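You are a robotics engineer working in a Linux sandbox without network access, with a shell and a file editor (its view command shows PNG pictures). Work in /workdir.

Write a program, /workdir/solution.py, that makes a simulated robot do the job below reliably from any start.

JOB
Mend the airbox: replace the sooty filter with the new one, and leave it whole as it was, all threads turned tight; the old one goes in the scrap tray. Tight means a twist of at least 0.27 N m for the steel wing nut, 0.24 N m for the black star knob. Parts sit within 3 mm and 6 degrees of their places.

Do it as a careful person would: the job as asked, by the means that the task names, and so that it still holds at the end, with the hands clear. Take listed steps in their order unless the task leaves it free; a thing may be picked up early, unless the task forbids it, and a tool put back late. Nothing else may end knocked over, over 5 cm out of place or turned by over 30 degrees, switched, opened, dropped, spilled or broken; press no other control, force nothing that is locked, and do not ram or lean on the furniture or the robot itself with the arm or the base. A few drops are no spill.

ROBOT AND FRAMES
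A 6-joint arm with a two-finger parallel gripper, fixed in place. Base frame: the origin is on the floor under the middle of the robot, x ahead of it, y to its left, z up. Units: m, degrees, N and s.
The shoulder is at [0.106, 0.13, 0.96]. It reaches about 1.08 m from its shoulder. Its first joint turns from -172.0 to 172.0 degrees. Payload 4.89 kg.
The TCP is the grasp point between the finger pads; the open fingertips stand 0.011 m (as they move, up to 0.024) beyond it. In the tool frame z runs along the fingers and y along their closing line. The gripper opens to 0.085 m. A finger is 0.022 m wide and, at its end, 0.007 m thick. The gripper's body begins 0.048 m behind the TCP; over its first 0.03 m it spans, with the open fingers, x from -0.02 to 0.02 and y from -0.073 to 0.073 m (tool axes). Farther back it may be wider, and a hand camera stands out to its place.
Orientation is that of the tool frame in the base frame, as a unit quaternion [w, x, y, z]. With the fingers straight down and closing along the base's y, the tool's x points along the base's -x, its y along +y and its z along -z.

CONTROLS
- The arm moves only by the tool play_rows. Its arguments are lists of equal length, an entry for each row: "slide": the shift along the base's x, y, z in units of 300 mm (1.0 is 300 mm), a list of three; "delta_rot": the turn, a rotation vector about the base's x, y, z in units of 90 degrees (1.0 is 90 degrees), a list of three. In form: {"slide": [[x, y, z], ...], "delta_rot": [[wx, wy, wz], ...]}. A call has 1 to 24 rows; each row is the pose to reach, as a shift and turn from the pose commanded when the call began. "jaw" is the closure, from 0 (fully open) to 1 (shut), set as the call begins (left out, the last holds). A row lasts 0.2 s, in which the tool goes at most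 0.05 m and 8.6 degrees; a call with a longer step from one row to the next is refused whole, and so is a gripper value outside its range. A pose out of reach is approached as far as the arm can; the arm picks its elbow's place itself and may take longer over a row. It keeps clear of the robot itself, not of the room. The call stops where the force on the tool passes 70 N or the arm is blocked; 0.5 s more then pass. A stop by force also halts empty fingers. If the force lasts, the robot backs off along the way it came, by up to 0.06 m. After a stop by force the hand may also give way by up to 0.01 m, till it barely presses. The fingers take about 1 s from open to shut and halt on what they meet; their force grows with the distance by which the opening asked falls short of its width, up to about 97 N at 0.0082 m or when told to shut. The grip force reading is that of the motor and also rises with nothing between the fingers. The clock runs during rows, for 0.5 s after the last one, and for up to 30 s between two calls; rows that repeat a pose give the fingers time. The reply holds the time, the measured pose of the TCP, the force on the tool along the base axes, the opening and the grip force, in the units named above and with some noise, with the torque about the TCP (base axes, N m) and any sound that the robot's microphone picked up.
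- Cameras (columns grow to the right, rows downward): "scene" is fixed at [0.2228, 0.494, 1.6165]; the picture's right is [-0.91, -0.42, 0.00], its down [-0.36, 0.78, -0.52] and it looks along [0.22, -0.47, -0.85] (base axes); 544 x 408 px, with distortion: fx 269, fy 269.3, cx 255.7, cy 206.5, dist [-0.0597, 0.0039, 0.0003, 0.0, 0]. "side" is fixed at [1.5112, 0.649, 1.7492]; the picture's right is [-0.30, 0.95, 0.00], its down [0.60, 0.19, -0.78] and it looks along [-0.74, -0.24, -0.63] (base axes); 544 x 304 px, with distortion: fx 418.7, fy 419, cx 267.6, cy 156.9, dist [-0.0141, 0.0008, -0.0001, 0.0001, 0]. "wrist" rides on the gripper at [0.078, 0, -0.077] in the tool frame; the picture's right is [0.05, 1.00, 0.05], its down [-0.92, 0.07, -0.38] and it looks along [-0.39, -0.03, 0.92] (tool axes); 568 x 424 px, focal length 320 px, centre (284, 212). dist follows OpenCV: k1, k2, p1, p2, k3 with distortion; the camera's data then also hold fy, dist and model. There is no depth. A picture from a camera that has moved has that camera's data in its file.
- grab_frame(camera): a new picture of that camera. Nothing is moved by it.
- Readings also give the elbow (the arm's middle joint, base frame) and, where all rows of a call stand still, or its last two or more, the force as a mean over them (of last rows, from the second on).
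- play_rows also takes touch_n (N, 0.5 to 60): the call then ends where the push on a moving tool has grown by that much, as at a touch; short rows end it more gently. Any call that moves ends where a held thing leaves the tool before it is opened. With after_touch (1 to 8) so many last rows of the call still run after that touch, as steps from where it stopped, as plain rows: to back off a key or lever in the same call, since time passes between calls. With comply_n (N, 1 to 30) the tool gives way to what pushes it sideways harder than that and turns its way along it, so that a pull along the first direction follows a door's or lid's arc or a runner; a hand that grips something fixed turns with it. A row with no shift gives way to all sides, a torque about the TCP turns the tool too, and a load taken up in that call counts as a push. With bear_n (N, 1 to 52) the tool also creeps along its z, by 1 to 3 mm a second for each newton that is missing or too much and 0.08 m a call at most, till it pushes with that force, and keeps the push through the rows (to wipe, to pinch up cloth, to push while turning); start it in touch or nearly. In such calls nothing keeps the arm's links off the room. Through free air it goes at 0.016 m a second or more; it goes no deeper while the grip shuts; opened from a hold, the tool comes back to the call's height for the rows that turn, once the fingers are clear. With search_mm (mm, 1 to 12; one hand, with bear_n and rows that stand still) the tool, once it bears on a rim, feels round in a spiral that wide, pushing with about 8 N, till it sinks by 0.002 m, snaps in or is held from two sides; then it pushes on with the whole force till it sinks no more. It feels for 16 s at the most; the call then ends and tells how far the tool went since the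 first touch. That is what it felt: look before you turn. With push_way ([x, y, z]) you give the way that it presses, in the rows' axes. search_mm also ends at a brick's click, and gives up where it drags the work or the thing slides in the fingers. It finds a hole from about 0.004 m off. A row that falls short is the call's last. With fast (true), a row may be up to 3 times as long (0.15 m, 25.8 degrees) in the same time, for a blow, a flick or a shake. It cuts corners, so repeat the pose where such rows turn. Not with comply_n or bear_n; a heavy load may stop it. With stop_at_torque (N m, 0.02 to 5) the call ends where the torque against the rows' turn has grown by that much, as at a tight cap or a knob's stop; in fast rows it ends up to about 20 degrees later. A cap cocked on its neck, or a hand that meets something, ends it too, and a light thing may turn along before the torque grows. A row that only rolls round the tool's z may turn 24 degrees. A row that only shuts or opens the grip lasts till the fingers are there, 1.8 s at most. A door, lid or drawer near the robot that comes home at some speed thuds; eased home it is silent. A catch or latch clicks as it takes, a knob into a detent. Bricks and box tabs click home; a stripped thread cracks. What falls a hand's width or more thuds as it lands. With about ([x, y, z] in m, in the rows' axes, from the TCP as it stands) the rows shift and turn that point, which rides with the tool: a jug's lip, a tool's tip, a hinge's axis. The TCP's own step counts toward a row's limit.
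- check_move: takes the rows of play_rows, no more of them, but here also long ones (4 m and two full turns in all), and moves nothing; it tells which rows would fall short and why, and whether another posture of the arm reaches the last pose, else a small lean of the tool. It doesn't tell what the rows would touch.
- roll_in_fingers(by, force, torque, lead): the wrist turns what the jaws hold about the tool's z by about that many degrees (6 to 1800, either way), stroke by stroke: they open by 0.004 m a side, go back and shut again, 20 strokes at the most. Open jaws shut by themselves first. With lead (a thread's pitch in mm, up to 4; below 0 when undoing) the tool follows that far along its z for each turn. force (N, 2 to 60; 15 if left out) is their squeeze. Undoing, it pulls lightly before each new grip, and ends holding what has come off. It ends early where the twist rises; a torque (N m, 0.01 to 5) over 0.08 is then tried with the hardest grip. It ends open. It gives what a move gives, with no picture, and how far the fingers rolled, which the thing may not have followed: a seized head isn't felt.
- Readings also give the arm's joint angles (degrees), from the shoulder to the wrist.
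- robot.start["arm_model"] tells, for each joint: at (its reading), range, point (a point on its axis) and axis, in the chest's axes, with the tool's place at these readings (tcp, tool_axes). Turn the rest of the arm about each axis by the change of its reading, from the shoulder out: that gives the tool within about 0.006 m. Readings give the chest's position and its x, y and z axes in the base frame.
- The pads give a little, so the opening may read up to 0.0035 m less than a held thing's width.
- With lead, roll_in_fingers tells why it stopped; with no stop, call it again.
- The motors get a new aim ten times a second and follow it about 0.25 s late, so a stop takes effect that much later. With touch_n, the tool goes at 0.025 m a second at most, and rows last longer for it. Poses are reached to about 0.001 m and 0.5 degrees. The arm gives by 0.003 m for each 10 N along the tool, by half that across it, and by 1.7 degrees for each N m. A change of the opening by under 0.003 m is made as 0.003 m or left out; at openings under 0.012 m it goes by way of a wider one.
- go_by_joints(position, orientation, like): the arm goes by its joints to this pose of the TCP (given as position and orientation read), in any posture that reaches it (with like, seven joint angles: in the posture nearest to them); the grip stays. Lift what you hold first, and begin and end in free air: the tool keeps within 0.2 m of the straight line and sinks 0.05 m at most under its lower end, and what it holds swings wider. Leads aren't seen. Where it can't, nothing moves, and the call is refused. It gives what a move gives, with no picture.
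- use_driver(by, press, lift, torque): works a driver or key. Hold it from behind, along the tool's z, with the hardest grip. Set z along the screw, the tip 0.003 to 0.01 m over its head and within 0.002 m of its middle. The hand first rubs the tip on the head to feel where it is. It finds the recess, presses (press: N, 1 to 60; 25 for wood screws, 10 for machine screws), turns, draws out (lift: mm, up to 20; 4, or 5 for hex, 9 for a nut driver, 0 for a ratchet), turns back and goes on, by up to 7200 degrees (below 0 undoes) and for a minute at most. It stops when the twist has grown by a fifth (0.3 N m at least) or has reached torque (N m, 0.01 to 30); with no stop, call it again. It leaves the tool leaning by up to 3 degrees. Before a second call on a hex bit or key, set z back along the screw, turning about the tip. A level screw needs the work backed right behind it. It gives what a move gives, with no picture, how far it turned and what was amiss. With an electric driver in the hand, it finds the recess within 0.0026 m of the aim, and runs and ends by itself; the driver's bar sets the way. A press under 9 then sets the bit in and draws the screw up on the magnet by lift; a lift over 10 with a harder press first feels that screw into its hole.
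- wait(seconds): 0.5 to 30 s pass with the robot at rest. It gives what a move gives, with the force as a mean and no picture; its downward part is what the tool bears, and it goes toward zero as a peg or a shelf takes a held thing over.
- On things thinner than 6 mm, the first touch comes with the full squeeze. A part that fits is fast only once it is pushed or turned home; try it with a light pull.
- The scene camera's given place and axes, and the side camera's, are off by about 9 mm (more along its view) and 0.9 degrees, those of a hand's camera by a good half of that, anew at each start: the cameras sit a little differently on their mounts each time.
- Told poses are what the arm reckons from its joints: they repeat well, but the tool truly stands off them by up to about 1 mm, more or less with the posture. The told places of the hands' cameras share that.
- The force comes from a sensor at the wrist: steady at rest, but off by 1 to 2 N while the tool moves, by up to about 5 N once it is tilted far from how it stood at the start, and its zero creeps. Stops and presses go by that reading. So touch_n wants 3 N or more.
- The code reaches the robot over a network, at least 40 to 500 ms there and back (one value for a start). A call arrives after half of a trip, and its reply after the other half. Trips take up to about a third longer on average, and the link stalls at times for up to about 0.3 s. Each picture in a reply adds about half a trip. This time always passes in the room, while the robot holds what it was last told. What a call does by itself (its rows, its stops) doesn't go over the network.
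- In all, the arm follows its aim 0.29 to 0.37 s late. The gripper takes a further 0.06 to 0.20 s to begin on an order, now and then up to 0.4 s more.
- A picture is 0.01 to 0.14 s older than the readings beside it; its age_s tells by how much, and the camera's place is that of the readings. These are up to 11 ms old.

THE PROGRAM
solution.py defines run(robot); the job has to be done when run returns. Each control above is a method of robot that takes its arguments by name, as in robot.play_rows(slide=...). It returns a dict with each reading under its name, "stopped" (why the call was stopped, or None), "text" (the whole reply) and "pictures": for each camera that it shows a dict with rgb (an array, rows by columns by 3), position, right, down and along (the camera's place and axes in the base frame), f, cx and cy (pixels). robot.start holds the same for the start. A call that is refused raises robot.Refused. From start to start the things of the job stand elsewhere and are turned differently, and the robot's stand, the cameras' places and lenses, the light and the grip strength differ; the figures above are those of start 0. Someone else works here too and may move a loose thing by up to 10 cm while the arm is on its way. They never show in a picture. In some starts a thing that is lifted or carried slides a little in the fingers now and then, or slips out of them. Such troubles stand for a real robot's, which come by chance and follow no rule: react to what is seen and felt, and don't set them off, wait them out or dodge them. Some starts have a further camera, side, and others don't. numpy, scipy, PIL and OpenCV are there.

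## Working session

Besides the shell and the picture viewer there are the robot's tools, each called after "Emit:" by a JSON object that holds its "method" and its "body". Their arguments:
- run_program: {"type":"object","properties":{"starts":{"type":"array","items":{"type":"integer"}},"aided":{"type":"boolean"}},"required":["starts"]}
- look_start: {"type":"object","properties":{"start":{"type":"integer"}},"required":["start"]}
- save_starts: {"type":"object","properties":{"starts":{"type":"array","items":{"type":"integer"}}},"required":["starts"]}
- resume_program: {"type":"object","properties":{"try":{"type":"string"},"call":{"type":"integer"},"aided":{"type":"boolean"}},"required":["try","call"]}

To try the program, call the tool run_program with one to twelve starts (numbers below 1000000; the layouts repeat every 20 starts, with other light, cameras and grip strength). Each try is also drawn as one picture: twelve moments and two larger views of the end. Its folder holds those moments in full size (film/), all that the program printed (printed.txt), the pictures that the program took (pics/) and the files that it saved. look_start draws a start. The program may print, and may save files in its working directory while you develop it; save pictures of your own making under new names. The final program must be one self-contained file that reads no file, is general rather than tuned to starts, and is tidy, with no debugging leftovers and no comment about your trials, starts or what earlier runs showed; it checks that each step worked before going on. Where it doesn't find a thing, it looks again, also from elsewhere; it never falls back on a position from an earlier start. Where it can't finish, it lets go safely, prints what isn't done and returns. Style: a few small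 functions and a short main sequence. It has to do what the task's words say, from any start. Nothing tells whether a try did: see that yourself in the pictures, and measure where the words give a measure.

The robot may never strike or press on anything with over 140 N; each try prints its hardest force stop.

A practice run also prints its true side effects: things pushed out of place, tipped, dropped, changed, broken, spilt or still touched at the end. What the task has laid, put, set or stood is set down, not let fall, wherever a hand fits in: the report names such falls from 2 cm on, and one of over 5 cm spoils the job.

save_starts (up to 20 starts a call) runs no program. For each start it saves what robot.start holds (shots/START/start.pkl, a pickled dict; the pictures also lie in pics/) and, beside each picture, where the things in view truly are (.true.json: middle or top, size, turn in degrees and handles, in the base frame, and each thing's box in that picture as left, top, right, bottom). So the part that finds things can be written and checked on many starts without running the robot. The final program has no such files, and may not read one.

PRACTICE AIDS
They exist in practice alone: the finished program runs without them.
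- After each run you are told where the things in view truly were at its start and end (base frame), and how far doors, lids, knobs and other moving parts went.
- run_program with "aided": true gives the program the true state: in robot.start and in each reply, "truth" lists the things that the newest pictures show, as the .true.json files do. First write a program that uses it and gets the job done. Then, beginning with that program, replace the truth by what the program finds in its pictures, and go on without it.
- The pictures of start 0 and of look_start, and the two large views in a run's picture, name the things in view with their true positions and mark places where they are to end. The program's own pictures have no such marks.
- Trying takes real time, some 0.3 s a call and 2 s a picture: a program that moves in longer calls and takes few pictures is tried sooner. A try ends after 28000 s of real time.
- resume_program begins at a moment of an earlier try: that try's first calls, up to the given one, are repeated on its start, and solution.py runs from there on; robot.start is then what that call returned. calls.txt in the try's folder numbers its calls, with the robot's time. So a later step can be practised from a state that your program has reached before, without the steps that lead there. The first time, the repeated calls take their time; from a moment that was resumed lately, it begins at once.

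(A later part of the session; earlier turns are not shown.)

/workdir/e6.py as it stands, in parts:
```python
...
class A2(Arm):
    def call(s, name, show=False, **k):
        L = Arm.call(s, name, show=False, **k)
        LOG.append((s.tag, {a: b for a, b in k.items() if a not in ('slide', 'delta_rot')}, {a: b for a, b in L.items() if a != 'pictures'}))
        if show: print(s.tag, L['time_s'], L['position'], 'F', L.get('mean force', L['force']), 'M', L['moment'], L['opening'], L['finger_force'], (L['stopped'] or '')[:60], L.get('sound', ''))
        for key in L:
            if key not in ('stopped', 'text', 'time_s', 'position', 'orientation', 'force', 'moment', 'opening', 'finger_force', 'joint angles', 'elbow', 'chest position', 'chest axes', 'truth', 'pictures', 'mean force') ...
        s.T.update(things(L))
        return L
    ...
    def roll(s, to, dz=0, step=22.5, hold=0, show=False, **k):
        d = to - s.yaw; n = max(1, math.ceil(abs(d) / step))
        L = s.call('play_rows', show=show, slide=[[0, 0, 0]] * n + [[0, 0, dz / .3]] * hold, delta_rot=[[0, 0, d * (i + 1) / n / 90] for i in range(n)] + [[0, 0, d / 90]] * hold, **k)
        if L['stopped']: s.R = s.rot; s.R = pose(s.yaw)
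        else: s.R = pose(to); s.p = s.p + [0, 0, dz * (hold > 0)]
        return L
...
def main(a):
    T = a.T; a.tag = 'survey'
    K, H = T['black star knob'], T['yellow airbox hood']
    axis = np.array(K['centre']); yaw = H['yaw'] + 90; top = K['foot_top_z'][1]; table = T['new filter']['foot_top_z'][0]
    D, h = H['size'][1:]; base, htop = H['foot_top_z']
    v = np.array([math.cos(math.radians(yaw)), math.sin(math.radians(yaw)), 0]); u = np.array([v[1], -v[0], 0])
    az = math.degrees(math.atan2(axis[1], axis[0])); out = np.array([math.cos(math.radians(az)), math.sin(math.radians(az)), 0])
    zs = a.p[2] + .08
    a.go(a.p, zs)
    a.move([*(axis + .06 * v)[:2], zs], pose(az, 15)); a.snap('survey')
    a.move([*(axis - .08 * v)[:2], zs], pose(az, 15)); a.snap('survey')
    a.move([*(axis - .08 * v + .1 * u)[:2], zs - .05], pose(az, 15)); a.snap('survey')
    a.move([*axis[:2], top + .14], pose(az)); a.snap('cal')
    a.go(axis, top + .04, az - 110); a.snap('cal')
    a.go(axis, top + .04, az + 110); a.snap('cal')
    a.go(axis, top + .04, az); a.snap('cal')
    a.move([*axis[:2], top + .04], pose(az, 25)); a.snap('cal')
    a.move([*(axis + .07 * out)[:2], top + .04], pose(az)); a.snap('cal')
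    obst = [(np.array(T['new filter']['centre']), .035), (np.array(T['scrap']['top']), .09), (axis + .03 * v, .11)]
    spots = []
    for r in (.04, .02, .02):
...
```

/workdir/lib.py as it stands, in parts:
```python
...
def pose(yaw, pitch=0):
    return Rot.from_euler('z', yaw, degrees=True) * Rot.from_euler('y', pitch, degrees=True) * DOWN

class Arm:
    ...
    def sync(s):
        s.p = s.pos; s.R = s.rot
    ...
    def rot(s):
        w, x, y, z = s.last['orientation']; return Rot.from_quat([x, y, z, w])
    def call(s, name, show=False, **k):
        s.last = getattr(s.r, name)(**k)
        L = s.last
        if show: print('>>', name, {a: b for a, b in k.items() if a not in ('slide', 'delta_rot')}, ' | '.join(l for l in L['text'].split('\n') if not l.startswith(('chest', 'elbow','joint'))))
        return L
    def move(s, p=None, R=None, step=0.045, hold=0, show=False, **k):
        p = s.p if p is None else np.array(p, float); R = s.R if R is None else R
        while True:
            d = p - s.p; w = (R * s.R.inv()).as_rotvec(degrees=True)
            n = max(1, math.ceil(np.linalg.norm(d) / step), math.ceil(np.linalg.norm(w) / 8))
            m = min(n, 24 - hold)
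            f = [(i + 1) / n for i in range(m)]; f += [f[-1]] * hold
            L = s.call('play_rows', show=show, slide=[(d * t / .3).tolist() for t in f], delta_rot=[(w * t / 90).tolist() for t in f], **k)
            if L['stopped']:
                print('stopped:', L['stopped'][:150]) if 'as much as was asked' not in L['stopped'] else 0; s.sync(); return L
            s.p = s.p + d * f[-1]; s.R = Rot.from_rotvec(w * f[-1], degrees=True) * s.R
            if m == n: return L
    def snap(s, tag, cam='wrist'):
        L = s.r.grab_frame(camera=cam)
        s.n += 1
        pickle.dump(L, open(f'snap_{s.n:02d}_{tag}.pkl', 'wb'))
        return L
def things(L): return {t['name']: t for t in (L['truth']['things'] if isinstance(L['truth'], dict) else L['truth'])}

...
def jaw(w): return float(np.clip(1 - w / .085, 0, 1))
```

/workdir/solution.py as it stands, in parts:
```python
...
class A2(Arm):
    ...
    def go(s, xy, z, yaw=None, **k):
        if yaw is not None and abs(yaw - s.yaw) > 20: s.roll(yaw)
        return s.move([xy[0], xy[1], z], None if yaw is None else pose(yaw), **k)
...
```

```bash
cd /workdir; cut -c1-420 runs/008_start0/printed.txt
```

```text
  !! survey out of reach, approached as far as the arm can row 1 (row 1: joint 3 at its end (1 is at the shoulder); short by 0.035 m and 0.0 degrees)
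undo black star knob 0 32.5 -84 grip [-0.3 -0.2  0.3] pull [-0.2  0.   0. ] 0.0264 0.1 [0.926, 0.943] 96.0 [478. 456.]
   inhand lay black star knob black star knob [ 77.9 -61.8 116.5] tilt 0 dyaw -93 0.0264
   inhand lay black star knob black star knob [ -90.7 -258.4  -64.6] tilt 0 dyaw -41 0.0264
lay black star knob 41.8 [0.3677, 0.2053, 0.8454] F [-0.6, -0.6, 0.2] M [0.07, -0.09, 0.03] 0.0264 0.0  
hood off 52.9 [0.4109, 0.384, 0.9749] F [-0.57, -0.24, 0.2] M [0.01, -0.06, 0.02] 0.0432 0.1  
   inhand lay yellow airbox hood yellow airbox hood [  0.6 -98.7 208.7] tilt 0 dyaw -90 0.0432
   inhand lay yellow airbox hood yellow airbox hood [-160.2 -149.1   44. ] tilt 0 dyaw -90 0.0432
lay yellow airbox hood 61.3 [0.4944, 0.2382, 0.9038] F [0.1, -0.1, 0.5] M [0.01, 0.01, 0.01] 0.0435 0.4  
Traceback (most recent call last):
  File "solution.py", line 203, in run
    try: main(a)
         ~~~~^^^
  File "solution.py", line 176, in main
    ftop = T['sooty filter']['foot_top_z'][1]; print(T['steel wing nut'], D, h)
           ~^^^^^^^^^^^^^^^^
KeyError: 'sooty filter'
```

```bash
cd /workdir; python3 - <<'E'
s=open('lib.py').read()
s=s.replace("            s.p = s.p + d * f[-1]","            if 'out of reach' in L['text']: print('short', L['position'], s.p + d * f[-1]); s.sync(); return L\n            s.p = s.p + d * f[-1]")
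open('lib.py','w').write(s)
s=open('e6.py').read()
s=s.replace("""    a.move([*(axis + .06 * v)[:2], zs], pose(az, 15)); a.snap('survey')
    a.move([*(axis - .08 * v)[:2], zs], pose(az, 15)); a.snap('survey')
    a.move([*(axis - .08 * v + .1 * u)[:2], zs - .05], pose(az, 15)); a.snap('survey')
""","""    side = np.array([-out[1], out[0], 0])
    a.move([*(axis - .14 * out + .03 * side)[:2], zs], pose(az)); a.snap('survey')
    a.move([*(axis - .14 * out - .12 * side)[:2], zs], pose(az)); a.snap('survey')
    a.move([*(axis - .05 * out - .08 * side)[:2], top + .2], pose(az, 15)); a.snap('survey')
""").replace("zs = a.p[2] + .08","zs = a.p[2] + .05")
open('e6.py','w').write(s)
E
cat lib.py e6.py > solution.py
```

```text
(no output)
```

Emit:
{"method": "run_program", "body": {"starts": [0], "aided": true}}

```text
start 0: the program ran to its end; ended at 802 s after 504 calls; force stops 0; side effects: af wing was turned back after it was tightened; picture: runs/009_start0/film.png
truly, at the start (base frame, m): new filter middle [0.642, 0.434, 0.806], turned -89.0 degrees; yellow airbox hood middle [0.478, 0.456, 0.884], turned 47.0 degrees; black star knob middle [0.478, 0.456, 0.934], turned 96.0 degrees; scrap top [0.693, 0.608, 0.786], turned -112.0 degrees
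truly, at the end (base frame, m): new filter middle [0.478, 0.456, 0.868], turned -88.0 degrees; yellow airbox hood middle [0.562, 0.31, 0.822], turned 47.0 degrees; steel wing nut middle [0.478, 0.456, 0.901], turned -127.0 degrees; black star knob middle [0.478, 0.456, 0.933], turned 45.0 degrees; sooty filter middle [0.693, 0.608, 0.81], turned -18.0 degrees; scrap top [0.693, 0.608, 0.786], turned -112.0 degrees; airbox leaflet middle [0.267, 0.589, 0.919], turned 46.0 degrees; scrap tray middle [0.693, 0.608, 0.797], turned -112.0 degrees
163 0.0432
hood on 659.2 [0.4778, 0.4546, 0.9258] F [0.8, -0.5, 0.5] M [0.07, 0.08, 0.01] 0.0432 0.6  
hood on 660.1 [0.4778, 0.4544, 0.9202] F [0.3, -0.6, 0.8] M [0.11, 0.03, 0.02] 0.0432 0.0  
{'name': 'yellow airbox hood', 'centre': [0.562, 0.31, 0.822], 'size': [0.082, 0.082, 0.082], 'yaw': 47.0, 'tilt': 0, 'foot_top_z': [0.782, 0.863]}
pick black star knob 672.4 [0.4356, 0.2775, 0.8062] F [-0.62, -0.79, 0.47] M [0.09, -0.12, 0.01] 0.0312 44.8  
   inhand pick black star knob black star knob [-0.2 -0.4 16.2] tilt 0 dyaw 36 0.0312
   inhand pick black star knob black star knob [-0.6 -0.4 15.9] tilt 0 dyaw 36 0.0312
   inhand knob on black star knob [-0.5  0.  15.8] tilt 0 dyaw -324 0.0312
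knob on 680.6 [0.4779, 0.4554, 0.9594] F [0.2, -0.5, 0.6] M [0.21, -0.01, 0.02] 0.0312 43.5 stopped in row 13: the force on the tool changed by as much  
  !! knob on stopped in row 13 the force on the tool changed by as much as was asked; the commanded pose now lies on the row's line, as far along as the tool got
screw black star knob 0 687.5 -98 [-0.3 -0.4  0.6] [0.05, -0.04, 0.02] 0.0303 [0.936, 0.956] -62.0 3 None
screw black star knob 1 700.2 -98 [-1.5  2.6  3.8] [0.14, 0.21, 0.04] 0.0312 [0.93, 0.947] 9.0 0 None
screw black star knob 2 712.5 -98 [ 0.5  2.8 -0.1] [0.25, 0.33, 0.04] 0.0312 [0.93, 0.947] 81.0 0 None
screw black star knob 3 724.6 -98 [0.2 3.5 0.6] [0.11, 0.55, 0.04] 0.0312 [0.929, 0.946] 153.0 0 None
screw black star knob 4 736.5 -98 [-3.3  1.6  0.9] [-0.08, 0.37, 0.05] 0.0312 [0.928, 0.945] -135.0 0 None
screw black star knob 5 748.3 -98 [0.4 3.5 0.2] [-0.05, 0.46, 0.03] 0.0312 [0.927, 0.944] -63.0 0 None
screw black star knob 6 760.4 -98 [0.6 2.7 0.7] [0.09, 0.65, 0.04] 0.0312 [0.926, 0.944] 9.0 0 None
screw black star knob 7 772.2 -98 [-0.3  3.5  0.9] [-0.03, 0.44, 0.05] 0.0312 [0.926, 0.943] 81.0 0 None
screw black star knob 8 784.4 -98 [0.5 3.4 0.5] [0.02, 0.49, 0.03] 0.0312 [0.925, 0.942] 153.0 0 None
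  !! screw black star knob stopped in row 9 the torque grew by the amount asked; the commanded pose is now the measured one
screw black star knob 9 794.0 79 [-0.8 -0.6  0.2] [-0.02, -0.14, -0.13] 0.0321 [0.925, 0.942] 49.0 0 stopped in row 9: the torque grew by the amount asked; the commanded pose is now the measured one
     76.7 0.12 48.0;     74.7 0.13 46.0;     72.7 0.73 45.0;held 0.6699999999999999
{'name': 'black star knob', 'centre': [0.478, 0.456, 0.933], 'size': [0.032, 0.031, 0.017], 'yaw': 45.0, 'tilt': 0, 'foot_top_z': [0.925, 0.942]}
```

```bash
cd /workdir; cut -c1-520 runs/009_start0/printed.txt
```

```text
undo black star knob 0 33.5 -84 grip [-0.8 -0.4  0.6] pull [ 0.   0.2 -7.5] 0.0309 44.6 [0.927, 0.944] 11.0 [477.9 456. ]
undo black star knob 1 46.5 -97 grip [-0.6  0.1  0.4] pull [ 1.   0.6 -7.6] 0.0309 39.4 [0.927, 0.944] -61.0 [477.8 456. ]
undo black star knob 2 59.4 -97 grip [-0.9 -0.   0.2] pull [ 0.   1.1 -8. ] 0.0309 37.8 [0.928, 0.945] -134.0 [477.7 456. ]
undo black star knob 3 72.3 -97 grip [-0.6  0.1  0.1] pull [ 0.6  0.2 -7.9] 0.0309 38.7 [0.929, 0.946] 154.0 [477.6 456. ]
undo black star knob 4 85.0 -97 grip [-0.3  0.1 -0. ] pull [ 0.2  0.6 -7.1] 0.0309 38.2 [0.93, 0.947] 82.0 [477.6 456. ]
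undo black star knob 5 98.3 -97 grip [-0.4 -0.   0.1] pull [ 0.4  0.5 -7.7] 0.0309 39.2 [0.93, 0.947] 10.0 [477.6 456. ]
undo black star knob 6 111.3 -97 grip [-0.6 -0.1  0.1] pull [-0.2 -0.2 -5. ] 0.0309 39.2 [0.931, 0.948] -62.0 [477.5 456. ]
undo black star knob 7 124.2 -97 grip [-0.3 -0.3  0.2] pull [-0.  -0.4 -0.9] 0.0309 38.4 [0.934, 0.952] -134.0 [477.5 456. ]
   inhand lay black star knob black star knob [-0.6 -0.2 17. ] tilt 0 dyaw -325 0.0309
   inhand lay black star knob black star knob [-0.1 -0.6 16.9] tilt 0 dyaw 35 0.0309
lay black star knob 132.8 [0.4351, 0.2776, 0.8072] F [-0.3, -0.3, 0.6] M [0.02, -0.04, 0.0] 0.0309 38.0 stopped in row 10: the force on the tool changed by as much  
  !! lay black star knob stopped in row 10 the force on the tool changed by as much as was asked; the commanded pose now lies on the row's line, as far along as the tool got
hood off 144.2 [0.4774, 0.4558, 0.9271] F [-0.25, -0.36, 1.21] M [0.04, -0.02, 0.01] 0.048 37.7  
   inhand lay yellow airbox hood yellow airbox hood [-0.3 -0.3 43.7] tilt 0 dyaw -90 0.048
   inhand lay yellow airbox hood yellow airbox hood [-0.3 -0.4 43.4] tilt 0 dyaw -90 0.048
lay yellow airbox hood 153.5 [0.5612, 0.3096, 0.8658] F [-0.1, -0.4, 1.0] M [0.04, -0.01, 0.02] 0.048 37.3 stopped in row 10: the force on the tool changed by as much  
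  !! lay yellow airbox hood stopped in row 10 the force on the tool changed by as much as was asked; the commanded pose now lies on the row's line, as far along as the tool got
{'name': 'steel wing nut', 'centre': [0.478, 0.456, 0.9], 'size': [0.036, 0.016, 0.016], 'yaw': 47.0, 'tilt': 0, 'foot_top_z': [0.892, 0.909]} 0.082 0.082
undo steel wing nut 0 172.9 137 grip [-0.3  0.1  0.6] pull [-0.9 -4.1 -5.7] 0.0363 35.0 [0.893, 0.909] 100.0 [477.5 456. ]
undo steel wing nut 1 184.2 10 grip [ 0.2 -2.3  0.2] pull [ 4.3 -1.2 -7. ] 0.0363 38.3 [0.893, 0.909] -80.0 [477.5 455.8]
undo steel wing nut 2 195.3 10 grip [ 0.2 -2.2  0.6] pull [ 3.6 -1.3 -6. ] 0.0363 38.7 [0.894, 0.91] 100.0 [477.6 455.5]
undo steel wing nut 3 206.2 10 grip [ 0.3 -1.7  0.2] pull [ 4.8 -1.8 -7.1] 0.0363 38.3 [0.894, 0.911] -80.0 [477.6 455.3]
undo steel wing nut 4 217.7 10 grip [ 0.1 -0.4  0.4] pull [ 6.4  3.1 -6.4] 0.0363 39.2 [0.895, 0.911] 101.0 [477.6 455.2]
undo steel wing nut 5 228.5 10 grip [-0.  -0.3 -0. ] pull [ 3.4  1.  -6.3] 0.0363 38.2 [0.895, 0.912] -79.0 [477.6 455.2]
undo steel wing nut 6 239.6 10 grip [-0.2  1.4  0.3] pull [ 6.   3.7 -7.7] 0.0363 38.8 [0.896, 0.912] 101.0 [477.6 455.4]
undo steel wing nut 7 251.0 10 grip [-0.1  0.3  0.3] pull [ 6.9  0.9 -7.2] 0.0363 38.3 [0.897, 0.913] -79.0 [477.6 455.4]
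undo steel wing nut 8 262.3 10 grip [-0.2  0.7  0.3] pull [ 7.1  1.5 -7. ] 0.0363 38.9 [0.897, 0.913] 101.0 [477.6 455.5]
undo steel wing nut 9 273.7 10 grip [ 0.3 -1.   0.2] pull [ 4.2  0.4 -7.3] 0.0363 39.0 [0.898, 0.914] -79.0 [477.6 455.4]
undo steel wing nut 10 285.3 10 grip [ 0.  -0.3  0.2] pull [ 7.2  1.8 -7.3] 0.0363 37.8 [0.898, 0.915] 102.0 [477.6 455.3]
undo steel wing nut 11 296.7 10 grip [ 0.2 -0.6  0.4] pull [ 7.6  0.7 -6.8] 0.0363 38.5 [0.899, 0.915] -78.0 [477.6 455.3]
undo steel wing nut 12 308.2 10 grip [-0.1 -0.6  0.2] pull [ 7.6  1.4 -4.6] 0.0363 38.4 [0.9, 0.916] 102.0 [477.6 455.2]
undo steel wing nut 13 319.7 10 grip [-0.8 -1.2  0.4] pull [ 7.4  1.6 -7.2] 0.0363 38.0 [0.9, 0.916] -78.0 [477.6 455.1]
undo steel wing nut 14 331.2 10 grip [-0.2  0.4  0.4] pull [ 1.2 -0.6  0.8] 0.0363 38.8 [0.903, 0.92] 103.0 [477.6 455.1]
   inhand lay steel wing nut steel wing nut [-1.4 -0.  16.3] tilt 0 dyaw -87 0.0363
   inhand lay steel wing nut steel wing nut [-1.6 -0.3 16.6] tilt 0 dyaw -87 0.0363
lay steel wing nut 340.2 [0.3341, 0.3168, 0.8061] F [-0.5, -1.0, 2.1] M [0.12, -0.01, 0.0] 0.0363 38.0 stopped in row 10: the force on the tool changed by as much  
  !! lay steel wing nut stopped in row 10 the force on the tool changed by as much as was asked; the commanded pose now lies on the row's line, as far along as the tool got
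old off 353.9 [0.4774, 0.4552, 0.889] F [0.22, -0.67, 1.5] M [0.07, 0.04, 0.03] 0.0585 36.9  
   inhand lay sooty filter sooty filter [ 0.3 -0.2 20.9] tilt 0 dyaw -90 0.0585
  !! lay sooty filter out of reach, approached as far as the arm can row 6 (row 6: joint 3 at its end (1 is at the shoulder); short by 0.005 m and 0.0 degrees)
short [0.6879, 0.6053, 1.015] [0.693 0.608 1.015]
   inhand lay sooty filter sooty filter [-0.5  0.1 20. ] tilt 0 dyaw -86 0.0579
lay sooty filter 364.0 [0.6935, 0.6073, 0.8308] F [-0.5, -0.7, 0.7] M [0.08, -0.06, 0.01] 0.0579 35.1 stopped in row 12: the force on the tool changed by as much  
  !! lay sooty filter stopped in row 12 the force on the tool changed by as much as was asked; the commanded pose now lies on the row's line, as far along as the tool got
  !! lay sooty filter out of reach, approached as far as the arm can row 4 (row 4: joint 3 at its end (1 is at the shoulder); short by 0.009 m and 0.0 degrees)
short [0.6921, 0.6073, 1.0056] [0.693 0.608 1.015]
pick new filter 383.0 [0.642, 0.4341, 0.8277] F [0.18, -0.14, 0.48] M [0.02, 0.02, 0.03] 0.0564 17.5  
   inhand pick new filter new filter [ 0.3  0.1 21.7] tilt 0 dyaw -226 0.0564
   inhand pick new filter new filter [ 0.4 -0.  21. ] tilt 0 dyaw -226 0.0564
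   inhand new on new filter [-0.2  0.4 21. ] tilt 0 dyaw -226 0.0564
new on 392.0 [0.4777, 0.4554, 0.8959] F [-0.1, -0.7, 1.0] M [0.08, -0.03, 0.02] 0.0564 18.5  
new on 393.0 [0.4777, 0.4553, 0.8957] F [-0.3, -0.6, 1.1] M [0.07, -0.07, 0.01] 0.0564 18.7 stopped in row 2: the force on the tool changed by as much a 
  !! new on stopped in row 2 the force on the tool changed by as much as was asked; the commanded pose now lies on the row's line, as far along as the tool got
{'name': 'new filter', 'centre': [0.478, 0.456, 0.868], 'size': [0.059, 0.059, 0.05], 'yaw': -88.0, 'tilt': 0, 'foot_top_z': [0.843, 0.892]}
pick steel wing nut 403.7 [0.3325, 0.3178, 0.8059] F [0.09, -0.76, 0.67] M [0.09, 0.01, 0.02] 0.0363 37.1  
   inhand pick steel wing nut steel wing nut [ 0.3 -0.5 15.9] tilt 0 dyaw -87 0.0363
   inhand pick steel wing nut steel wing nut [ 0.1 -0.6 17.9] tilt 0 dyaw -89 0.0363
   inhand nut on steel wing nut [ 0.7 -1.  16.8] tilt 0 dyaw -89 0.0363
nut on 413.7 [0.4775, 0.4559, 0.9257] F [-0.1, -0.3, 1.8] M [0.06, -0.01, 0.01] 0.0363 37.8 stopped in row 22: the force on the tool changed by as much  
  !! nut on stopped in row 22 the force on the tool changed by as much as was asked; the commanded pose now lies on the row's line, as far along as the tool got
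screw steel wing nut 0 418.9 10 [3.8 1.5 0.1] [0.07, 0.1, 0.05] 0.0363 [0.9, 0.916] -79.0 0 None
screw steel wing nut 1 429.6 10 [1.8 4.4 0.1] [0.01, 0.01, 0.05] 0.0363 [0.899, 0.915] 101.0 0 None
screw steel wing nut 2 439.2 10 [ 1.8  3.5 -0.3] [0.03, -0.04, 0.03] 0.0363 [0.899, 0.915] -78.0 0 None
screw steel wing nut 3 448.9 10 [1.5 4.2 0.9] [0.0, -0.06, 0.05] 0.0363 [0.898, 0.914] 102.0 0 None
screw steel wing nut 4 458.4 10 [1.7 4.1 0. ] [0.07, -0.01, 0.02] 0.0363 [0.897, 0.914] -77.0 0 None
screw steel wing nut 5 468.1 10 [1.7 4.  0.3] [0.05, -0.02, 0.03] 0.0363 [0.897, 0.913] 103.0 0 None
screw steel wing nut 6 477.6 10 [1.8 3.2 0.4] [0.12, -0.08, 0.04] 0.0363 [0.896, 0.912] -76.0 0 None
screw steel wing nut 7 487.0 10 [0.9 4.1 0.1] [0.08, -0.1, 0.03] 0.0363 [0.896, 0.912] 104.0 0 None
screw steel wing nut 8 496.8 10 [2.5 4.1 0.8] [0.09, -0.15, 0.02] 0.0363 [0.895, 0.911] -76.0 0 None
screw steel wing nut 9 506.3 10 [1.4 4.6 1. ] [-0.09, -0.09, 0.04] 0.0363 [0.894, 0.911] 104.0 0 None
screw steel wing nut 10 516.4 10 [1.6 3.8 0.3] [0.05, -0.08, 0.04] 0.0363 [0.894, 0.91] -75.0 0 None
screw steel wing nut 11 526.9 10 [1.3 3.8 0.5] [0.06, -0.08, 0.05] 0.0363 [0.893, 0.909] 105.0 0 None
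screw steel wing nut 12 536.6 10 [1.8 3.8 0.7] [0.12, -0.04, 0.06] 0.0363 [0.893, 0.909] -75.0 0 None
  !! screw steel wing nut stopped in row 8 the torque grew by the amount asked; the commanded pose is now the measured one
screw steel wing nut 13 545.3 99 [ 0.6 -0.4 -0.1] [0.06, 0.05, 0.02] 0.0309 [0.892, 0.909] -134.0 0 stopped in row 8: the torque grew by the amount asked; the commanded pose is now the measured one
     97.2 -0.03 -127.0;     95.2 -0.01 -127.0;     93.2 -0.02 -127.0;     91.2 -0.02 -127.0;     89.2 -0.02 -127.0;     87.2 -0.03 -127.0;     85.2 -0.03 -127.0;     83.2 -0.01 -127.0;     81.2 -0.03 -127.0;     79.2 -0.02 -127.0;     77.2 -0.05 -127.0;     75.2 -0.03 -127.0;     73.2 -0.02 -127.0;     71.2 -0.03 -127.0;     69.2 -0.02 -127.0;     67.2 -0.02 -127.0;     65.2 -0.02 -127.0;     63.2 -0.04 -127.0;     61.2 -0.02 -127.0;     59.2 -0.02 -127.0;     57.2 -0.04 -127.0;     55.2 -0.03 -127.0;     53.2 -0.0
  !! screw steel wing nut out of reach, approached as far as the arm can row 1 (row 1: joint 6 at its end (1 is at the shoulder); short by 0.001 m and 14.0 degrees)
screw steel wing nut 14 589.8 10 [ 0.1 -0.7  0.3] [0.1, 0.02, 0.0] 0.0309 [0.892, 0.909] -127.0 0 None
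  !! screw steel wing nut out of reach, approached as far as the arm can row 1 (row 1: joint 6 at its end (1 is at the shoulder); short by 0.001 m and 21.0 degrees)
  !! screw steel wing nut out of reach, approached as far as the arm can row 1 (row 1: joint 6 at its end (1 is at the shoulder); short by 0.001 m and 14.0 degrees)
screw steel wing nut 15 595.2 10 [ 0.2 -0.6  0.9] [0.1, 0.01, 0.01] 0.0315 [0.892, 0.909] -127.0 0 None
  !! screw steel wing nut out of reach, approached as far as the arm can row 1 (row 1: joint 6 at its end (1 is at the shoulder); short by 0.001 m and 21.0 degrees)
  !! screw steel wing nut out of reach, approached as far as the arm can row 1 (row 1: joint 6 at its end (1 is at the shoulder); short by 0.001 m and 14.0 degrees)
screw steel wing nut 16 600.7 10 [ 0.6 -0.5  0.4] [0.07, 0.07, 0.02] 0.0321 [0.892, 0.909] -127.0 0 None
  !! screw steel wing nut out of reach, approached as far as the arm can row 1 (row 1: joint 6 at its end (1 is at the shoulder); short by 0.001 m and 21.0 degrees)
  !! screw steel wing nut out of reach, approached as far as the arm can row 1 (row 1: joint 6 at its end (1 is at the shoulder); short by 0.001 m and 14.0 degrees)
screw steel wing nut 17 606.1 10 [ 0.5 -1.   1.4] [0.16, 0.05, 0.03] 0.0309 [0.892, 0.909] -127.0 0 None
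  !! screw steel wing nut out of reach, approached as far as the arm can row 1 (row 1: joint 6 at its end (1 is at the shoulder); short by 0.001 m and 21.0 degrees)
  !! screw steel wing nut out of reach, approached as far as the arm can row 1 (row 1: joint 6 at its end (1 is at the shoulder); short by 0.001 m and 14.0 degrees)
screw steel wing nut 18 611.6 10 [-0.4 -0.8 -0.1] [0.12, -0.08, 0.02] 0.0309 [0.892, 0.909] -127.0 0 None
  !! screw steel wing nut out of reach, approached as far as the arm can row 1 (row 1: joint 6 at its end (1 is at the shoulder); short by 0.001 m and 21.0 degrees)
  !! screw steel wing nut out of reach, approached as far as the arm can row 1 (row 1: joint 6 at its end (1 is at the shoulder); short by 0.001 m and 14.0 degrees)
screw steel wing nut 19 617.2 10 [ 0.8 -3.3  0.3] [0.08, -0.07, 0.01] 0.0312 [0.892, 0.909] -127.0 0 None
  !! screw steel wing nut out of reach, approached as far as the arm can row 1 (row 1: joint 6 at its end (1 is at the shoulder); short by 0.001 m and 21.0 degrees)
  !! screw steel wing nut out of reach, approached as far as the arm can row 1 (row 1: joint 6 at its end (1 is at the shoulder); short by 0.001 m and 14.0 degrees)
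screw steel wing nut 20 622.5 10 [ 2.1 -5.   1.7] [0.05, -0.05, -0.01] 0.0312 [0.892, 0.909] -127.0 0 None
  !! screw steel wing nut out of reach, approached as far as the arm can row 1 (row 1: joint 6 at its end (1 is at the shoulder); short by 0.001 m and 21.0 degrees)
  !! screw steel wing nut out of reach, approached as far as the arm can row 1 (row 1: joint 6 at its end (1 is at the shoulder); short by 0.001 m and 14.0 degrees)
screw steel wing nut 21 628.4 10 [ 0.9 -5.8  0.8] [-0.01, -0.11, -0.02] 0.0312 [0.892, 0.909] -127.0 0 None
  !! screw steel wing nut out of reach, approached as far as the arm can row 1 (row 1: joint 6 at its end (1 is at the shoulder); short by 0.001 m and 21.0 degrees)
  !! screw steel wing nut out of reach, approached as far as the arm can row 1 (row 1: joint 6 at its end (1 is at the shoulder); short by 0.001 m and 14.0 degrees)
screw steel wing nut 22 634.3 10 [ 1.2 -5.8  0.7] [0.04, -0.1, -0.01] 0.0315 [0.892, 0.909] -127.0 0 None
  !! screw steel wing nut out of reach, approached as far as the arm can row 1 (row 1: joint 6 at its end (1 is at the shoulder); short by 0.001 m and 21.0 degrees)
  !! screw steel wing nut out of reach, approached as far as the arm can row 1 (row 1: joint 6 at its end (1 is at the shoulder); short by 0.001 m and 14.0 degrees)
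screw steel wing nut 23 640.1 10 [ 4.5 -5.1  0.6] [0.08, -0.05, 0.02] 0.0315 [0.892, 0.909] -127.0 0 None
  !! screw steel wing nut out of reach, approached as far as the arm can row 1 (row 1: joint 6 at its end (1 is at the shoulder); short by 0.001 m and 21.0 degrees)
  !! screw steel wing nut out of reach, approached as far as the arm can row 1 (row 1: joint 6 at its end (1 is at the shoulder); short by 0.001 m and 21.0 degrees)
  !! pick yellow airbox hood out of reach, approached as far as the arm can row 1 (row 1: joint 6 at its end (1 is at the shoulder); short by 0.034 m and 1.0 degrees)
short [0.4746, 0.4585, 1.0069] [0.562 0.31  1.045]
  !! pick yellow airbox hood out of reach, approached as far as the arm can row 1 (row 1: joint 6 at its end (1 is at the shoulder); short by 0.031 m and 1.0 degrees)
short [0.4785, 0.452, 1.0016] [0.562 0.31  0.903]
  !! pick yellow airbox hood out of reach, approached as far as the arm can row 4 (row 4: joint 6 at its end (1 is at the shoulder); short by 0.007 m and 1.0 degrees)
short [0.483, 0.4434, 0.9921] [0.52510465 0.37274419 0.92532486]
pick yellow airbox hood 651.6 [0.483, 0.4434, 0.9921] F [0.59, -0.46, 0.99] M [0.02, 0.14, 0.04] 0.0432 0.1  
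   inhand pick yellow airbox hood yellow airbox hood [ -0.7 144.2 179.3] tilt 0 dyaw -164 0.0432
  !! pick yellow airbox hood out of reach, approached as far as the arm can row 1 (row 1: joint 6 at its end (1 is at the shoulder); short by 0.032 m and 1.0 degrees)
short [0.4869, 0.4371, 0.9956] [0.562 0.31  1.045]
   inhand pick yellow airbox hood yellow airbox hood [  0.5 135.6 183.2] tilt 0 dyaw -163 0.0432
   inhand hood on yellow airbox hood [ -0.9 151.2 234. ] tilt 0 dyaw -163 0.0432
hood on 659.2 [0.4778, 0.4546, 0.9258] F [0.8, -0.5, 0.5] M [0.07, 0.08, 0.01] 0.0432 0.6  
hood on 660.1 [0.4778, 0.4544, 0.9202] F [0.3, -0.6, 0.8] M [0.11, 0.03, 0.02] 0.0432 0.0  
{'name': 'yellow airbox hood', 'centre': [0.562, 0.31, 0.822], 'size': [0.082, 0.082, 0.082], 'yaw': 47.0, 'tilt': 0, 'foot_top_z': [0.782, 0.863]}
pick black star knob 672.4 [0.4356, 0.2775, 0.8062] F [-0.62, -0.79, 0.47] M [0.09, -0.12, 0.01] 0.0312 44.8  
   inhand pick black star knob black star knob [-0.2 -0.4 16.2] tilt 0 dyaw 36 0.0312
   inhand pick black star knob black star knob [-0.6 -0.4 15.9] tilt 0 dyaw 36 0.0312
   inhand knob on black star knob [-0.5  0.  15.8] tilt 0 dyaw -324 0.0312
knob on 680.6 [0.4779, 0.4554, 0.9594] F [0.2, -0.5, 0.6] M [0.21, -0.01, 0.02] 0.0312 43.5 stopped in row 13: the force on the tool changed by as much  
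  !! knob on stopped in row 13 the force on the tool changed by as much as was asked; the commanded pose now lies on the row's line, as far along as the tool got
screw black star knob 0 687.5 -98 [-0.3 -0.4  0.6] [0.05, -0.04, 0.02] 0.0303 [0.936, 0.956] -62.0 3 None
screw black star knob 1 700.2 -98 [-1.5  2.6  3.8] [0.14, 0.21, 0.04] 0.0312 [0.93, 0.947] 9.0 0 None
screw black star knob 2 712.5 -98 [ 0.5  2.8 -0.1] [0.25, 0.33, 0.04] 0.0312 [0.93, 0.947] 81.0 0 None
screw black star knob 3 724.6 -98 [0.2 3.5 0.6] [0.11, 0.55, 0.04] 0.0312 [0.929, 0.946] 153.0 0 None
screw black star knob 4 736.5 -98 [-3.3  1.6  0.9] [-0.08, 0.37, 0.05] 0.0312 [0.928, 0.945] -135.0 0 None
screw black star knob 5 748.3 -98 [0.4 3.5 0.2] [-0.05, 0.46, 0.03] 0.0312 [0.927, 0.944] -63.0 0 None
screw black star knob 6 760.4 -98 [0.6 2.7 0.7] [0.09, 0.65, 0.04] 0.0312 [0.926, 0.944] 9.0 0 None
screw black star knob 7 772.2 -98 [-0.3  3.5  0.9] [-0.03, 0.44, 0.05] 0.0312 [0.926, 0.943] 81.0 0 None
screw black star knob 8 784.4 -98 [0.5 3.4 0.5] [0.02, 0.49, 0.03] 0.0312 [0.925, 0.942] 153.0 0 None
  !! screw black star knob stopped in row 9 the torque grew by the amount asked; the commanded pose is now the measured one
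screw black star knob 9 794.0 79 [-0.8 -0.6  0.2] [-0.02, -0.14, -0.13] 0.0321 [0.925, 0.942] 49.0 0 stopped in row 9: the torque grew by the amount asked; the commanded pose is now the measured one
     76.7 0.12 48.0;     74.7 0.13 46.0;     72.7 0.73 45.0;held 0.6699999999999999
{'name': 'black star knob', 'centre': [0.478, 0.456, 0.933], 'size': [0.032, 0.031, 0.017], 'yaw': 45.0, 'tilt': 0, 'foot_top_z': [0.925, 0.942]}
```

```bash
cd /workdir
cat > slides.py <<'E'
import pickle,sys,numpy as np
from scipy.spatial.transform import Rotation as Rot
for d in sys.argv[1:]:
    LOG=pickle.load(open(d+'/log.pkl','rb')); prev={}; pw={}
    for i,(tag,k,L) in enumerate(LOG):
        w,x,y,z=L['orientation']; R=Rot.from_quat([x,y,z,w]); cur={}
        for t in L['truth']:
            if 'centre' not in t or 'tilt' not in t: continue
            o=R.inv().apply(np.array(t['centre'])-L['position'])*1000; n=t['name']
            held=np.linalg.norm(o[:2])<15 and o[2]<70 and L['finger_force']>5
            if n in prev and 'jaw' not in k and not tag.startswith(('undo','screw')) and (np.abs(o-prev[n][0]).max()>1.6 or abs(t['tilt']-prev[n][1])>1):
                print(d[5:],i,tag,'SLIDE' if held else 'LOST',prev[n][0].round(1),'->',o.round(1),'tilt',prev[n][1],t['tilt'],'open',prev[n][2],L['opening'],L['finger_force'],'z',LOG[i-1][2]['position'][2],L['position'][2],'stop' if L['stopped'] else '')
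            if n in pw and n not in prev and not held and np.linalg.norm(np.array(t['centre'])-pw[n][0])>.004: print(d[5:],i,tag,'MOVED',n,pw[n],t['centre'],t['yaw'],t['tilt'],'tcp',LOG[i-1][2]['position'],L['position'])
            pw[n]=(t['centre'],t['yaw'])
            if held: cur[n]=(o,t['tilt'],L['opening'])
        prev=cur
E
python3 slides.py runs/009_start0; grep -n -E "^[0-9]+ (53[0-9]|54[0-6])\.[0-9] s" runs/009_start0/calls.txt | cut -d: -f2
```

```text
009_start0 173 lay steel wing nut LOST [ 0.4 -0.7 59.9] -> [ -0.3  -0.5 134.3] tilt 0 0 open 0.0363 0.0363 38.4 z 0.9279 1.0023 
009_start0 190 lay sooty filter SLIDE [-0.   1.1 50. ] -> [-0.4  0.7 33.8] tilt 0 0 open 0.0579 0.0579 35.1 z 0.847 0.8308 stop
009_start0 205 new on SLIDE [-0.2  0.4 21. ] -> [-0.  -0.7 27.9] tilt 0 0 open 0.0564 0.0564 18.5 z 1.015 0.8959 
009_start0 214 pick steel wing nut SLIDE [ 0.3 -0.5 15.9] -> [ 0.1 -0.6 17.9] tilt 0 0 open 0.0363 0.0363 38.4 z 0.8059 1.0029 
320 530.9 s play_rows
321 531.7 s play_rows
322 533.6 s play_rows
323 536.6 s play_rows
324 538.3 s play_rows
325 540.5 s play_rows
326 541.4 s play_rows
327 543.2 s play_rows
328 545.3 s play_rows
329 546.6 s play_rows
```

```bash
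cd /workdir; sed -n '1,/^def unscrew/p' e6.py | head -n -1 | sed "s/and not key.startswith('joints allow')/and not key.startswith(('joints allow','stopped in'))/" > lib2.py
cat > e7.py <<'E'
def run(robot):
    a = A2(robot); a.T = things(robot.start); a.tag='t'; n='steel wing nut'
    print(a.p, a.yaw, a.last['opening'])
    a.move(jaw=1, hold=2); m0 = a.last['moment'][2]; a.snap('x'); print(m0, a.T[n]['yaw'], a.last['finger_force'])
    for j in range(60):
        d = 6 if j < 5 else 2 if a.last['moment'][2] < .25 else 1
        a.roll(a.yaw - d); a.snap('x')
        x = a.rot.apply([-1,0,0])
        print(round(a.yaw, 1), round(math.degrees(math.atan2(x[1], x[0])),1), a.last['moment'][2], a.T[n]['yaw'], a.last['opening'], end='; ')
        if a.last['moment'][2] > 2.5 or j>45: break
    a.move(jaw=jaw(.05))
E
cat lib.py lib2.py e7.py > solution.py
```

```text
(no output)
```

Emit:
{"method": "resume_program", "body": {"try": "009_start0", "call": 326, "aided": true}}

```text
start 0: the program ran to its end; ended at 590 s after 97 calls; force stops 0; side effects: the hand isn't clear of af wing; picture: runs/010_start0/film.png
truly, at the start (base frame, m): new filter middle [0.642, 0.434, 0.806], turned -89.0 degrees; yellow airbox hood middle [0.478, 0.456, 0.884], turned 47.0 degrees; black star knob middle [0.478, 0.456, 0.934], turned 96.0 degrees; scrap top [0.693, 0.608, 0.786], turned -112.0 degrees
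truly, at the end (base frame, m): new filter middle [0.478, 0.456, 0.868], turned -88.0 degrees; yellow airbox hood middle [0.562, 0.31, 0.822], turned 47.0 degrees; steel wing nut middle [0.478, 0.456, 0.9], turned -175.0 degrees; black star knob middle [0.435, 0.278, 0.79], turned 173.0 degrees; sooty filter middle [0.693, 0.608, 0.81], turned -18.0 degrees; scrap top [0.693, 0.608, 0.786], turned -112.0 degrees; airbox leaflet middle [0.267, 0.589, 0.919], turned 46.0 degrees; scrap tray middle [0.693, 0.608, 0.797], turned -112.0 degrees; gold friction plate middle [0.83, 0.657, 0.786], turned 15.0 degrees; white rope pulley middle [0.748, 0.782, 0.795], turned 51.0 degrees
[0.4774 0.4547 0.9186] 189.8697164492183 0.0507
0.04 -75.0 96.7
183.9 -175.8 0.03 -80.0 0.0363; 177.9 178.1 0.02 -87.0 0.0363; 171.9 172.1 0.04 -93.0 0.0363; 165.9 166.3 0.06 -98.0 0.0363; 159.9 160.3 0.04 -104.0 0.0363; 157.9 158.2 0.06 -107.0 0.0363; 155.9 156.1 0.03 -109.0 0.0363; 153.9 154.2 0.06 -111.0 0.0363; 151.9 152.2 0.03 -113.0 0.0363; 149.9 150.3 0.06 -114.0 0.0363; 147.9 148.2 0.04 -117.0 0.0363; 145.9 146.3 0.05 -118.0 0.0363; 143.9 144.3 0.04 -121.0 0.0363; 141.9 142.3 0.03 -122.0 0.0363; 139.9 140.4 0.05 -124.0 0.0363; 137.9 138.2 0.04 -127.0 0.0363; 135.9 136.2 0.04 -129.0 0.0363; 133.9 134.4 0.04 -130.0 0.0363; 131.9 132.2 0.03 -132.0 0.0363; 129.9 130.3 0.05 -134.0 0.0363; 127.9 128.2 0.05 -136.0 0.0363; 125.9 126.3 0.02 -138.0 0.0363; 123.9 124.2 0.02 -140.0 0.0363; 121.9 122.4 0.05 -142.0 0.0363; 119.9 120.3 0.04 -144.0 0.0363; 117.9 118.4 0.05 -146.0 0.0363; 115.9 116.1 0.05 -149.0 0.0363; 113.9 113.8 0.05 -151.0 0.0363; 111.9 111.9 0.03 -153.0 0.0363; 109.9 110.4 0.05 -154.0 0.0363; 107.9 108.2 0.05 -156.0 0.0363; 105.9 106.3 0.15 -158.0 0.0363; 103.9 104.3 0.13 -160.0 0.0363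; 101.9 102.3 0.18 -162.0 0.0363; 99.9 100.3 0.08 -164.0 0.0363; 97.9 98.3 0.31 -166.0 0.0363; 96.9 97.4 0.06 -166.0 0.0363; 94.9 95.5 0.35 -168.0 0.0363; 93.9 94.5 0.33 -169.0 0.0363; 92.9 93.6 0.07 -169.0 0.0363; 90.9 91.5 0.27 -171.0 0.0363; 89.9 90.6 0.37 -171.0 0.0363; 88.9 89.7 0.37 -172.0 0.0363; 87.9 88.5 0.16 -173.0 0.0363; 85.9 86.9 0.23 -174.0 0.0363; 83.9 84.9 0.44 -175.0 0.036; 82.9 83.5 0.38 -175.0 0.036;
```

```bash
cd /workdir; cat > e7.py <<'E'
def run(robot):
    a = A2(robot); a.T = things(robot.start); a.tag='t'; n='steel wing nut'
    def rep():
        a.snap('x'); print(round(a.yaw, 1), a.last['moment'][2], a.T[n]['yaw'], a.last['opening'], bool(a.last['stopped']), end='; ')
    a.move(jaw=1, hold=2); rep()
    a.roll(a.yaw - 119, step=5, stop_at_torque=.06); rep()
    for t in (.2, .3, .4):
        a.roll(a.yaw + .5); rep()
        a.roll(a.yaw - 23, step=1, stop_at_torque=t); rep()
    for j in range(25):
        a.roll(a.yaw - 3, step=1); rep()
        if a.last['opening'] < .034: break
    a.move(jaw=jaw(.05))
E
cat lib.py lib2.py e7.py > solution.py
```

```text
(no output)
```

Emit:
{"method": "resume_program", "body": {"try": "009_start0", "call": 326, "aided": true}}

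```text
start 0: the program ran to its end; ended at 573 s after 35 calls; force stops 0; side effects: the hand isn't clear of af wing; picture: runs/011_start0/film.png
truly, at the start (base frame, m): new filter middle [0.642, 0.434, 0.806], turned -89.0 degrees; yellow airbox hood middle [0.478, 0.456, 0.884], turned 47.0 degrees; black star knob middle [0.478, 0.456, 0.934], turned 96.0 degrees; scrap top [0.693, 0.608, 0.786], turned -112.0 degrees
truly, at the end (base frame, m): new filter middle [0.478, 0.456, 0.868], turned -88.0 degrees; yellow airbox hood middle [0.562, 0.31, 0.822], turned 47.0 degrees; steel wing nut middle [0.478, 0.456, 0.9], turned -178.0 degrees; black star knob middle [0.435, 0.278, 0.79], turned 173.0 degrees; sooty filter middle [0.693, 0.608, 0.81], turned -18.0 degrees; scrap top [0.693, 0.608, 0.786], turned -112.0 degrees; airbox leaflet middle [0.267, 0.589, 0.919], turned 46.0 degrees; scrap tray middle [0.693, 0.608, 0.797], turned -112.0 degrees; gold friction plate middle [0.83, 0.657, 0.786], turned 15.0 degrees; white rope pulley middle [0.748, 0.782, 0.795], turned 51.0 degrees
189.9 0.04 -75.0 0.0363 False; 107.0 -0.11 -158.0 0.0363 True; 107.5 -0.06 -157.0 0.0363 False; 99.3 0.03 -165.0 0.0363 True; 99.8 -0.11 -164.0 0.0363 False; 96.0 -0.1 -168.0 0.0363 True; 96.5 -0.03 -167.0 0.0363 False; 92.3 -0.25 -171.0 0.0363 True; 89.3 0.36 -172.0 0.0363 False; 86.3 0.55 -175.0 0.0363 False; 83.3 0.47 -177.0 0.0363 False; 80.3 0.43 -179.0 0.0363 False; 77.3 0.46 -179.0 0.036 False; 74.3 0.16 -179.0 0.0357 False; 71.3 -0.03 -179.0 0.0348 False; 68.3 -0.23 -179.0 0.0345 False; 65.3 -0.46 -179.0 0.0336 False;
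```

```bash
cd /workdir; cat > e7.py <<'E'
def run(robot):
    a = A2(robot); a.T = things(robot.start); a.tag='t'; n='steel wing nut'
    def rep():
        a.snap('x'); print(round(a.yaw, 1), a.last['moment'][2], a.T[n]['yaw'], a.last['opening'], bool(a.last['stopped']), end='; ')
    L = Arm.call(a, 'roll_in_fingers', by=360, force=30, lead=1.25, torque=.35, show=True); a.sync(); rep()
    a.go(a.p, 1.0); a.roll(137)
    for w, dx in ((.085, 0), (.059, 0), (.059, .008)):
        p = np.array([.4775, .4555, 0]) + a.R.apply([dx, 0, 0])
        a.go(p, .93, jaw=jaw(.085 if w > .06 else .07))
        a.go(p, .90); a.go(p, .865, touch_n=4, step=.002, show=True); a.go(p, .93)
E
cat lib.py lib2.py e7.py > solution.py
```

```text
(no output)
```

Emit:
{"method": "resume_program", "body": {"try": "009_start0", "call": 326, "aided": true}}

```text
start 0: the program ran to its end; ended at 576 s after 16 calls; force stops 0; side effects: none; picture: runs/012_start0/film.png
truly, at the start (base frame, m): new filter middle [0.642, 0.434, 0.806], turned -89.0 degrees; yellow airbox hood middle [0.478, 0.456, 0.884], turned 47.0 degrees; black star knob middle [0.478, 0.456, 0.934], turned 96.0 degrees; scrap top [0.693, 0.608, 0.786], turned -112.0 degrees
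truly, at the end (base frame, m): new filter middle [0.478, 0.456, 0.868], turned -88.0 degrees; yellow airbox hood middle [0.562, 0.31, 0.822], turned 47.0 degrees; steel wing nut middle [0.478, 0.456, 0.9], turned 178.0 degrees; black star knob middle [0.435, 0.278, 0.79], turned 173.0 degrees; sooty filter middle [0.693, 0.608, 0.81], turned -18.0 degrees; scrap top [0.693, 0.608, 0.786], turned -112.0 degrees; airbox leaflet middle [0.267, 0.589, 0.919], turned 46.0 degrees; scrap tray middle [0.693, 0.608, 0.797], turned -112.0 degrees; gold friction plate middle [0.83, 0.657, 0.786], turned 15.0 degrees; white rope pulley middle [0.748, 0.782, 0.795], turned 51.0 degrees
>> roll_in_fingers {'by': 360, 'force': 30, 'lead': 1.25, 'torque': 0.35} time_s: 557.9 | position: [0.4775, 0.4552, 0.9189] | orientation: [0.0, -0.672, 0.741, -0.002] | force: [-0.5, -0.9, 0.8] | mean force: [-0.17, -0.68, 0.7] | moment: [0.12, -0.07, 0.01] | opening: 0.0513 | finger_force: 0.1 | fingers rolled: 84.0 | strokes: 3 | stopped: the twist at the wrist rose to the torque asked for
84.4 0.01 178.0 0.0513 True; t 564.6 [0.4779, 0.4555, 0.8877] F [-0.2, -0.8, 0.4] M [0.1, -0.02, 0.03] 0.0852 0.1 stopped in row 9: the force on the tool changed by as much a 
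t 569.9 [0.4771, 0.4554, 0.8877] F [-0.7, -0.7, 1.1] M [0.08, -0.12, 0.02] 0.0705 0.1 stopped in row 9: the force on the tool changed by as much a 
t 574.7 [0.4835, 0.4502, 0.8874] F [-0.3, -0.7, 0.9] M [0.1, -0.04, 0.02] 0.0705 0.0 stopped in row 9: the force on the tool changed by as much a
```

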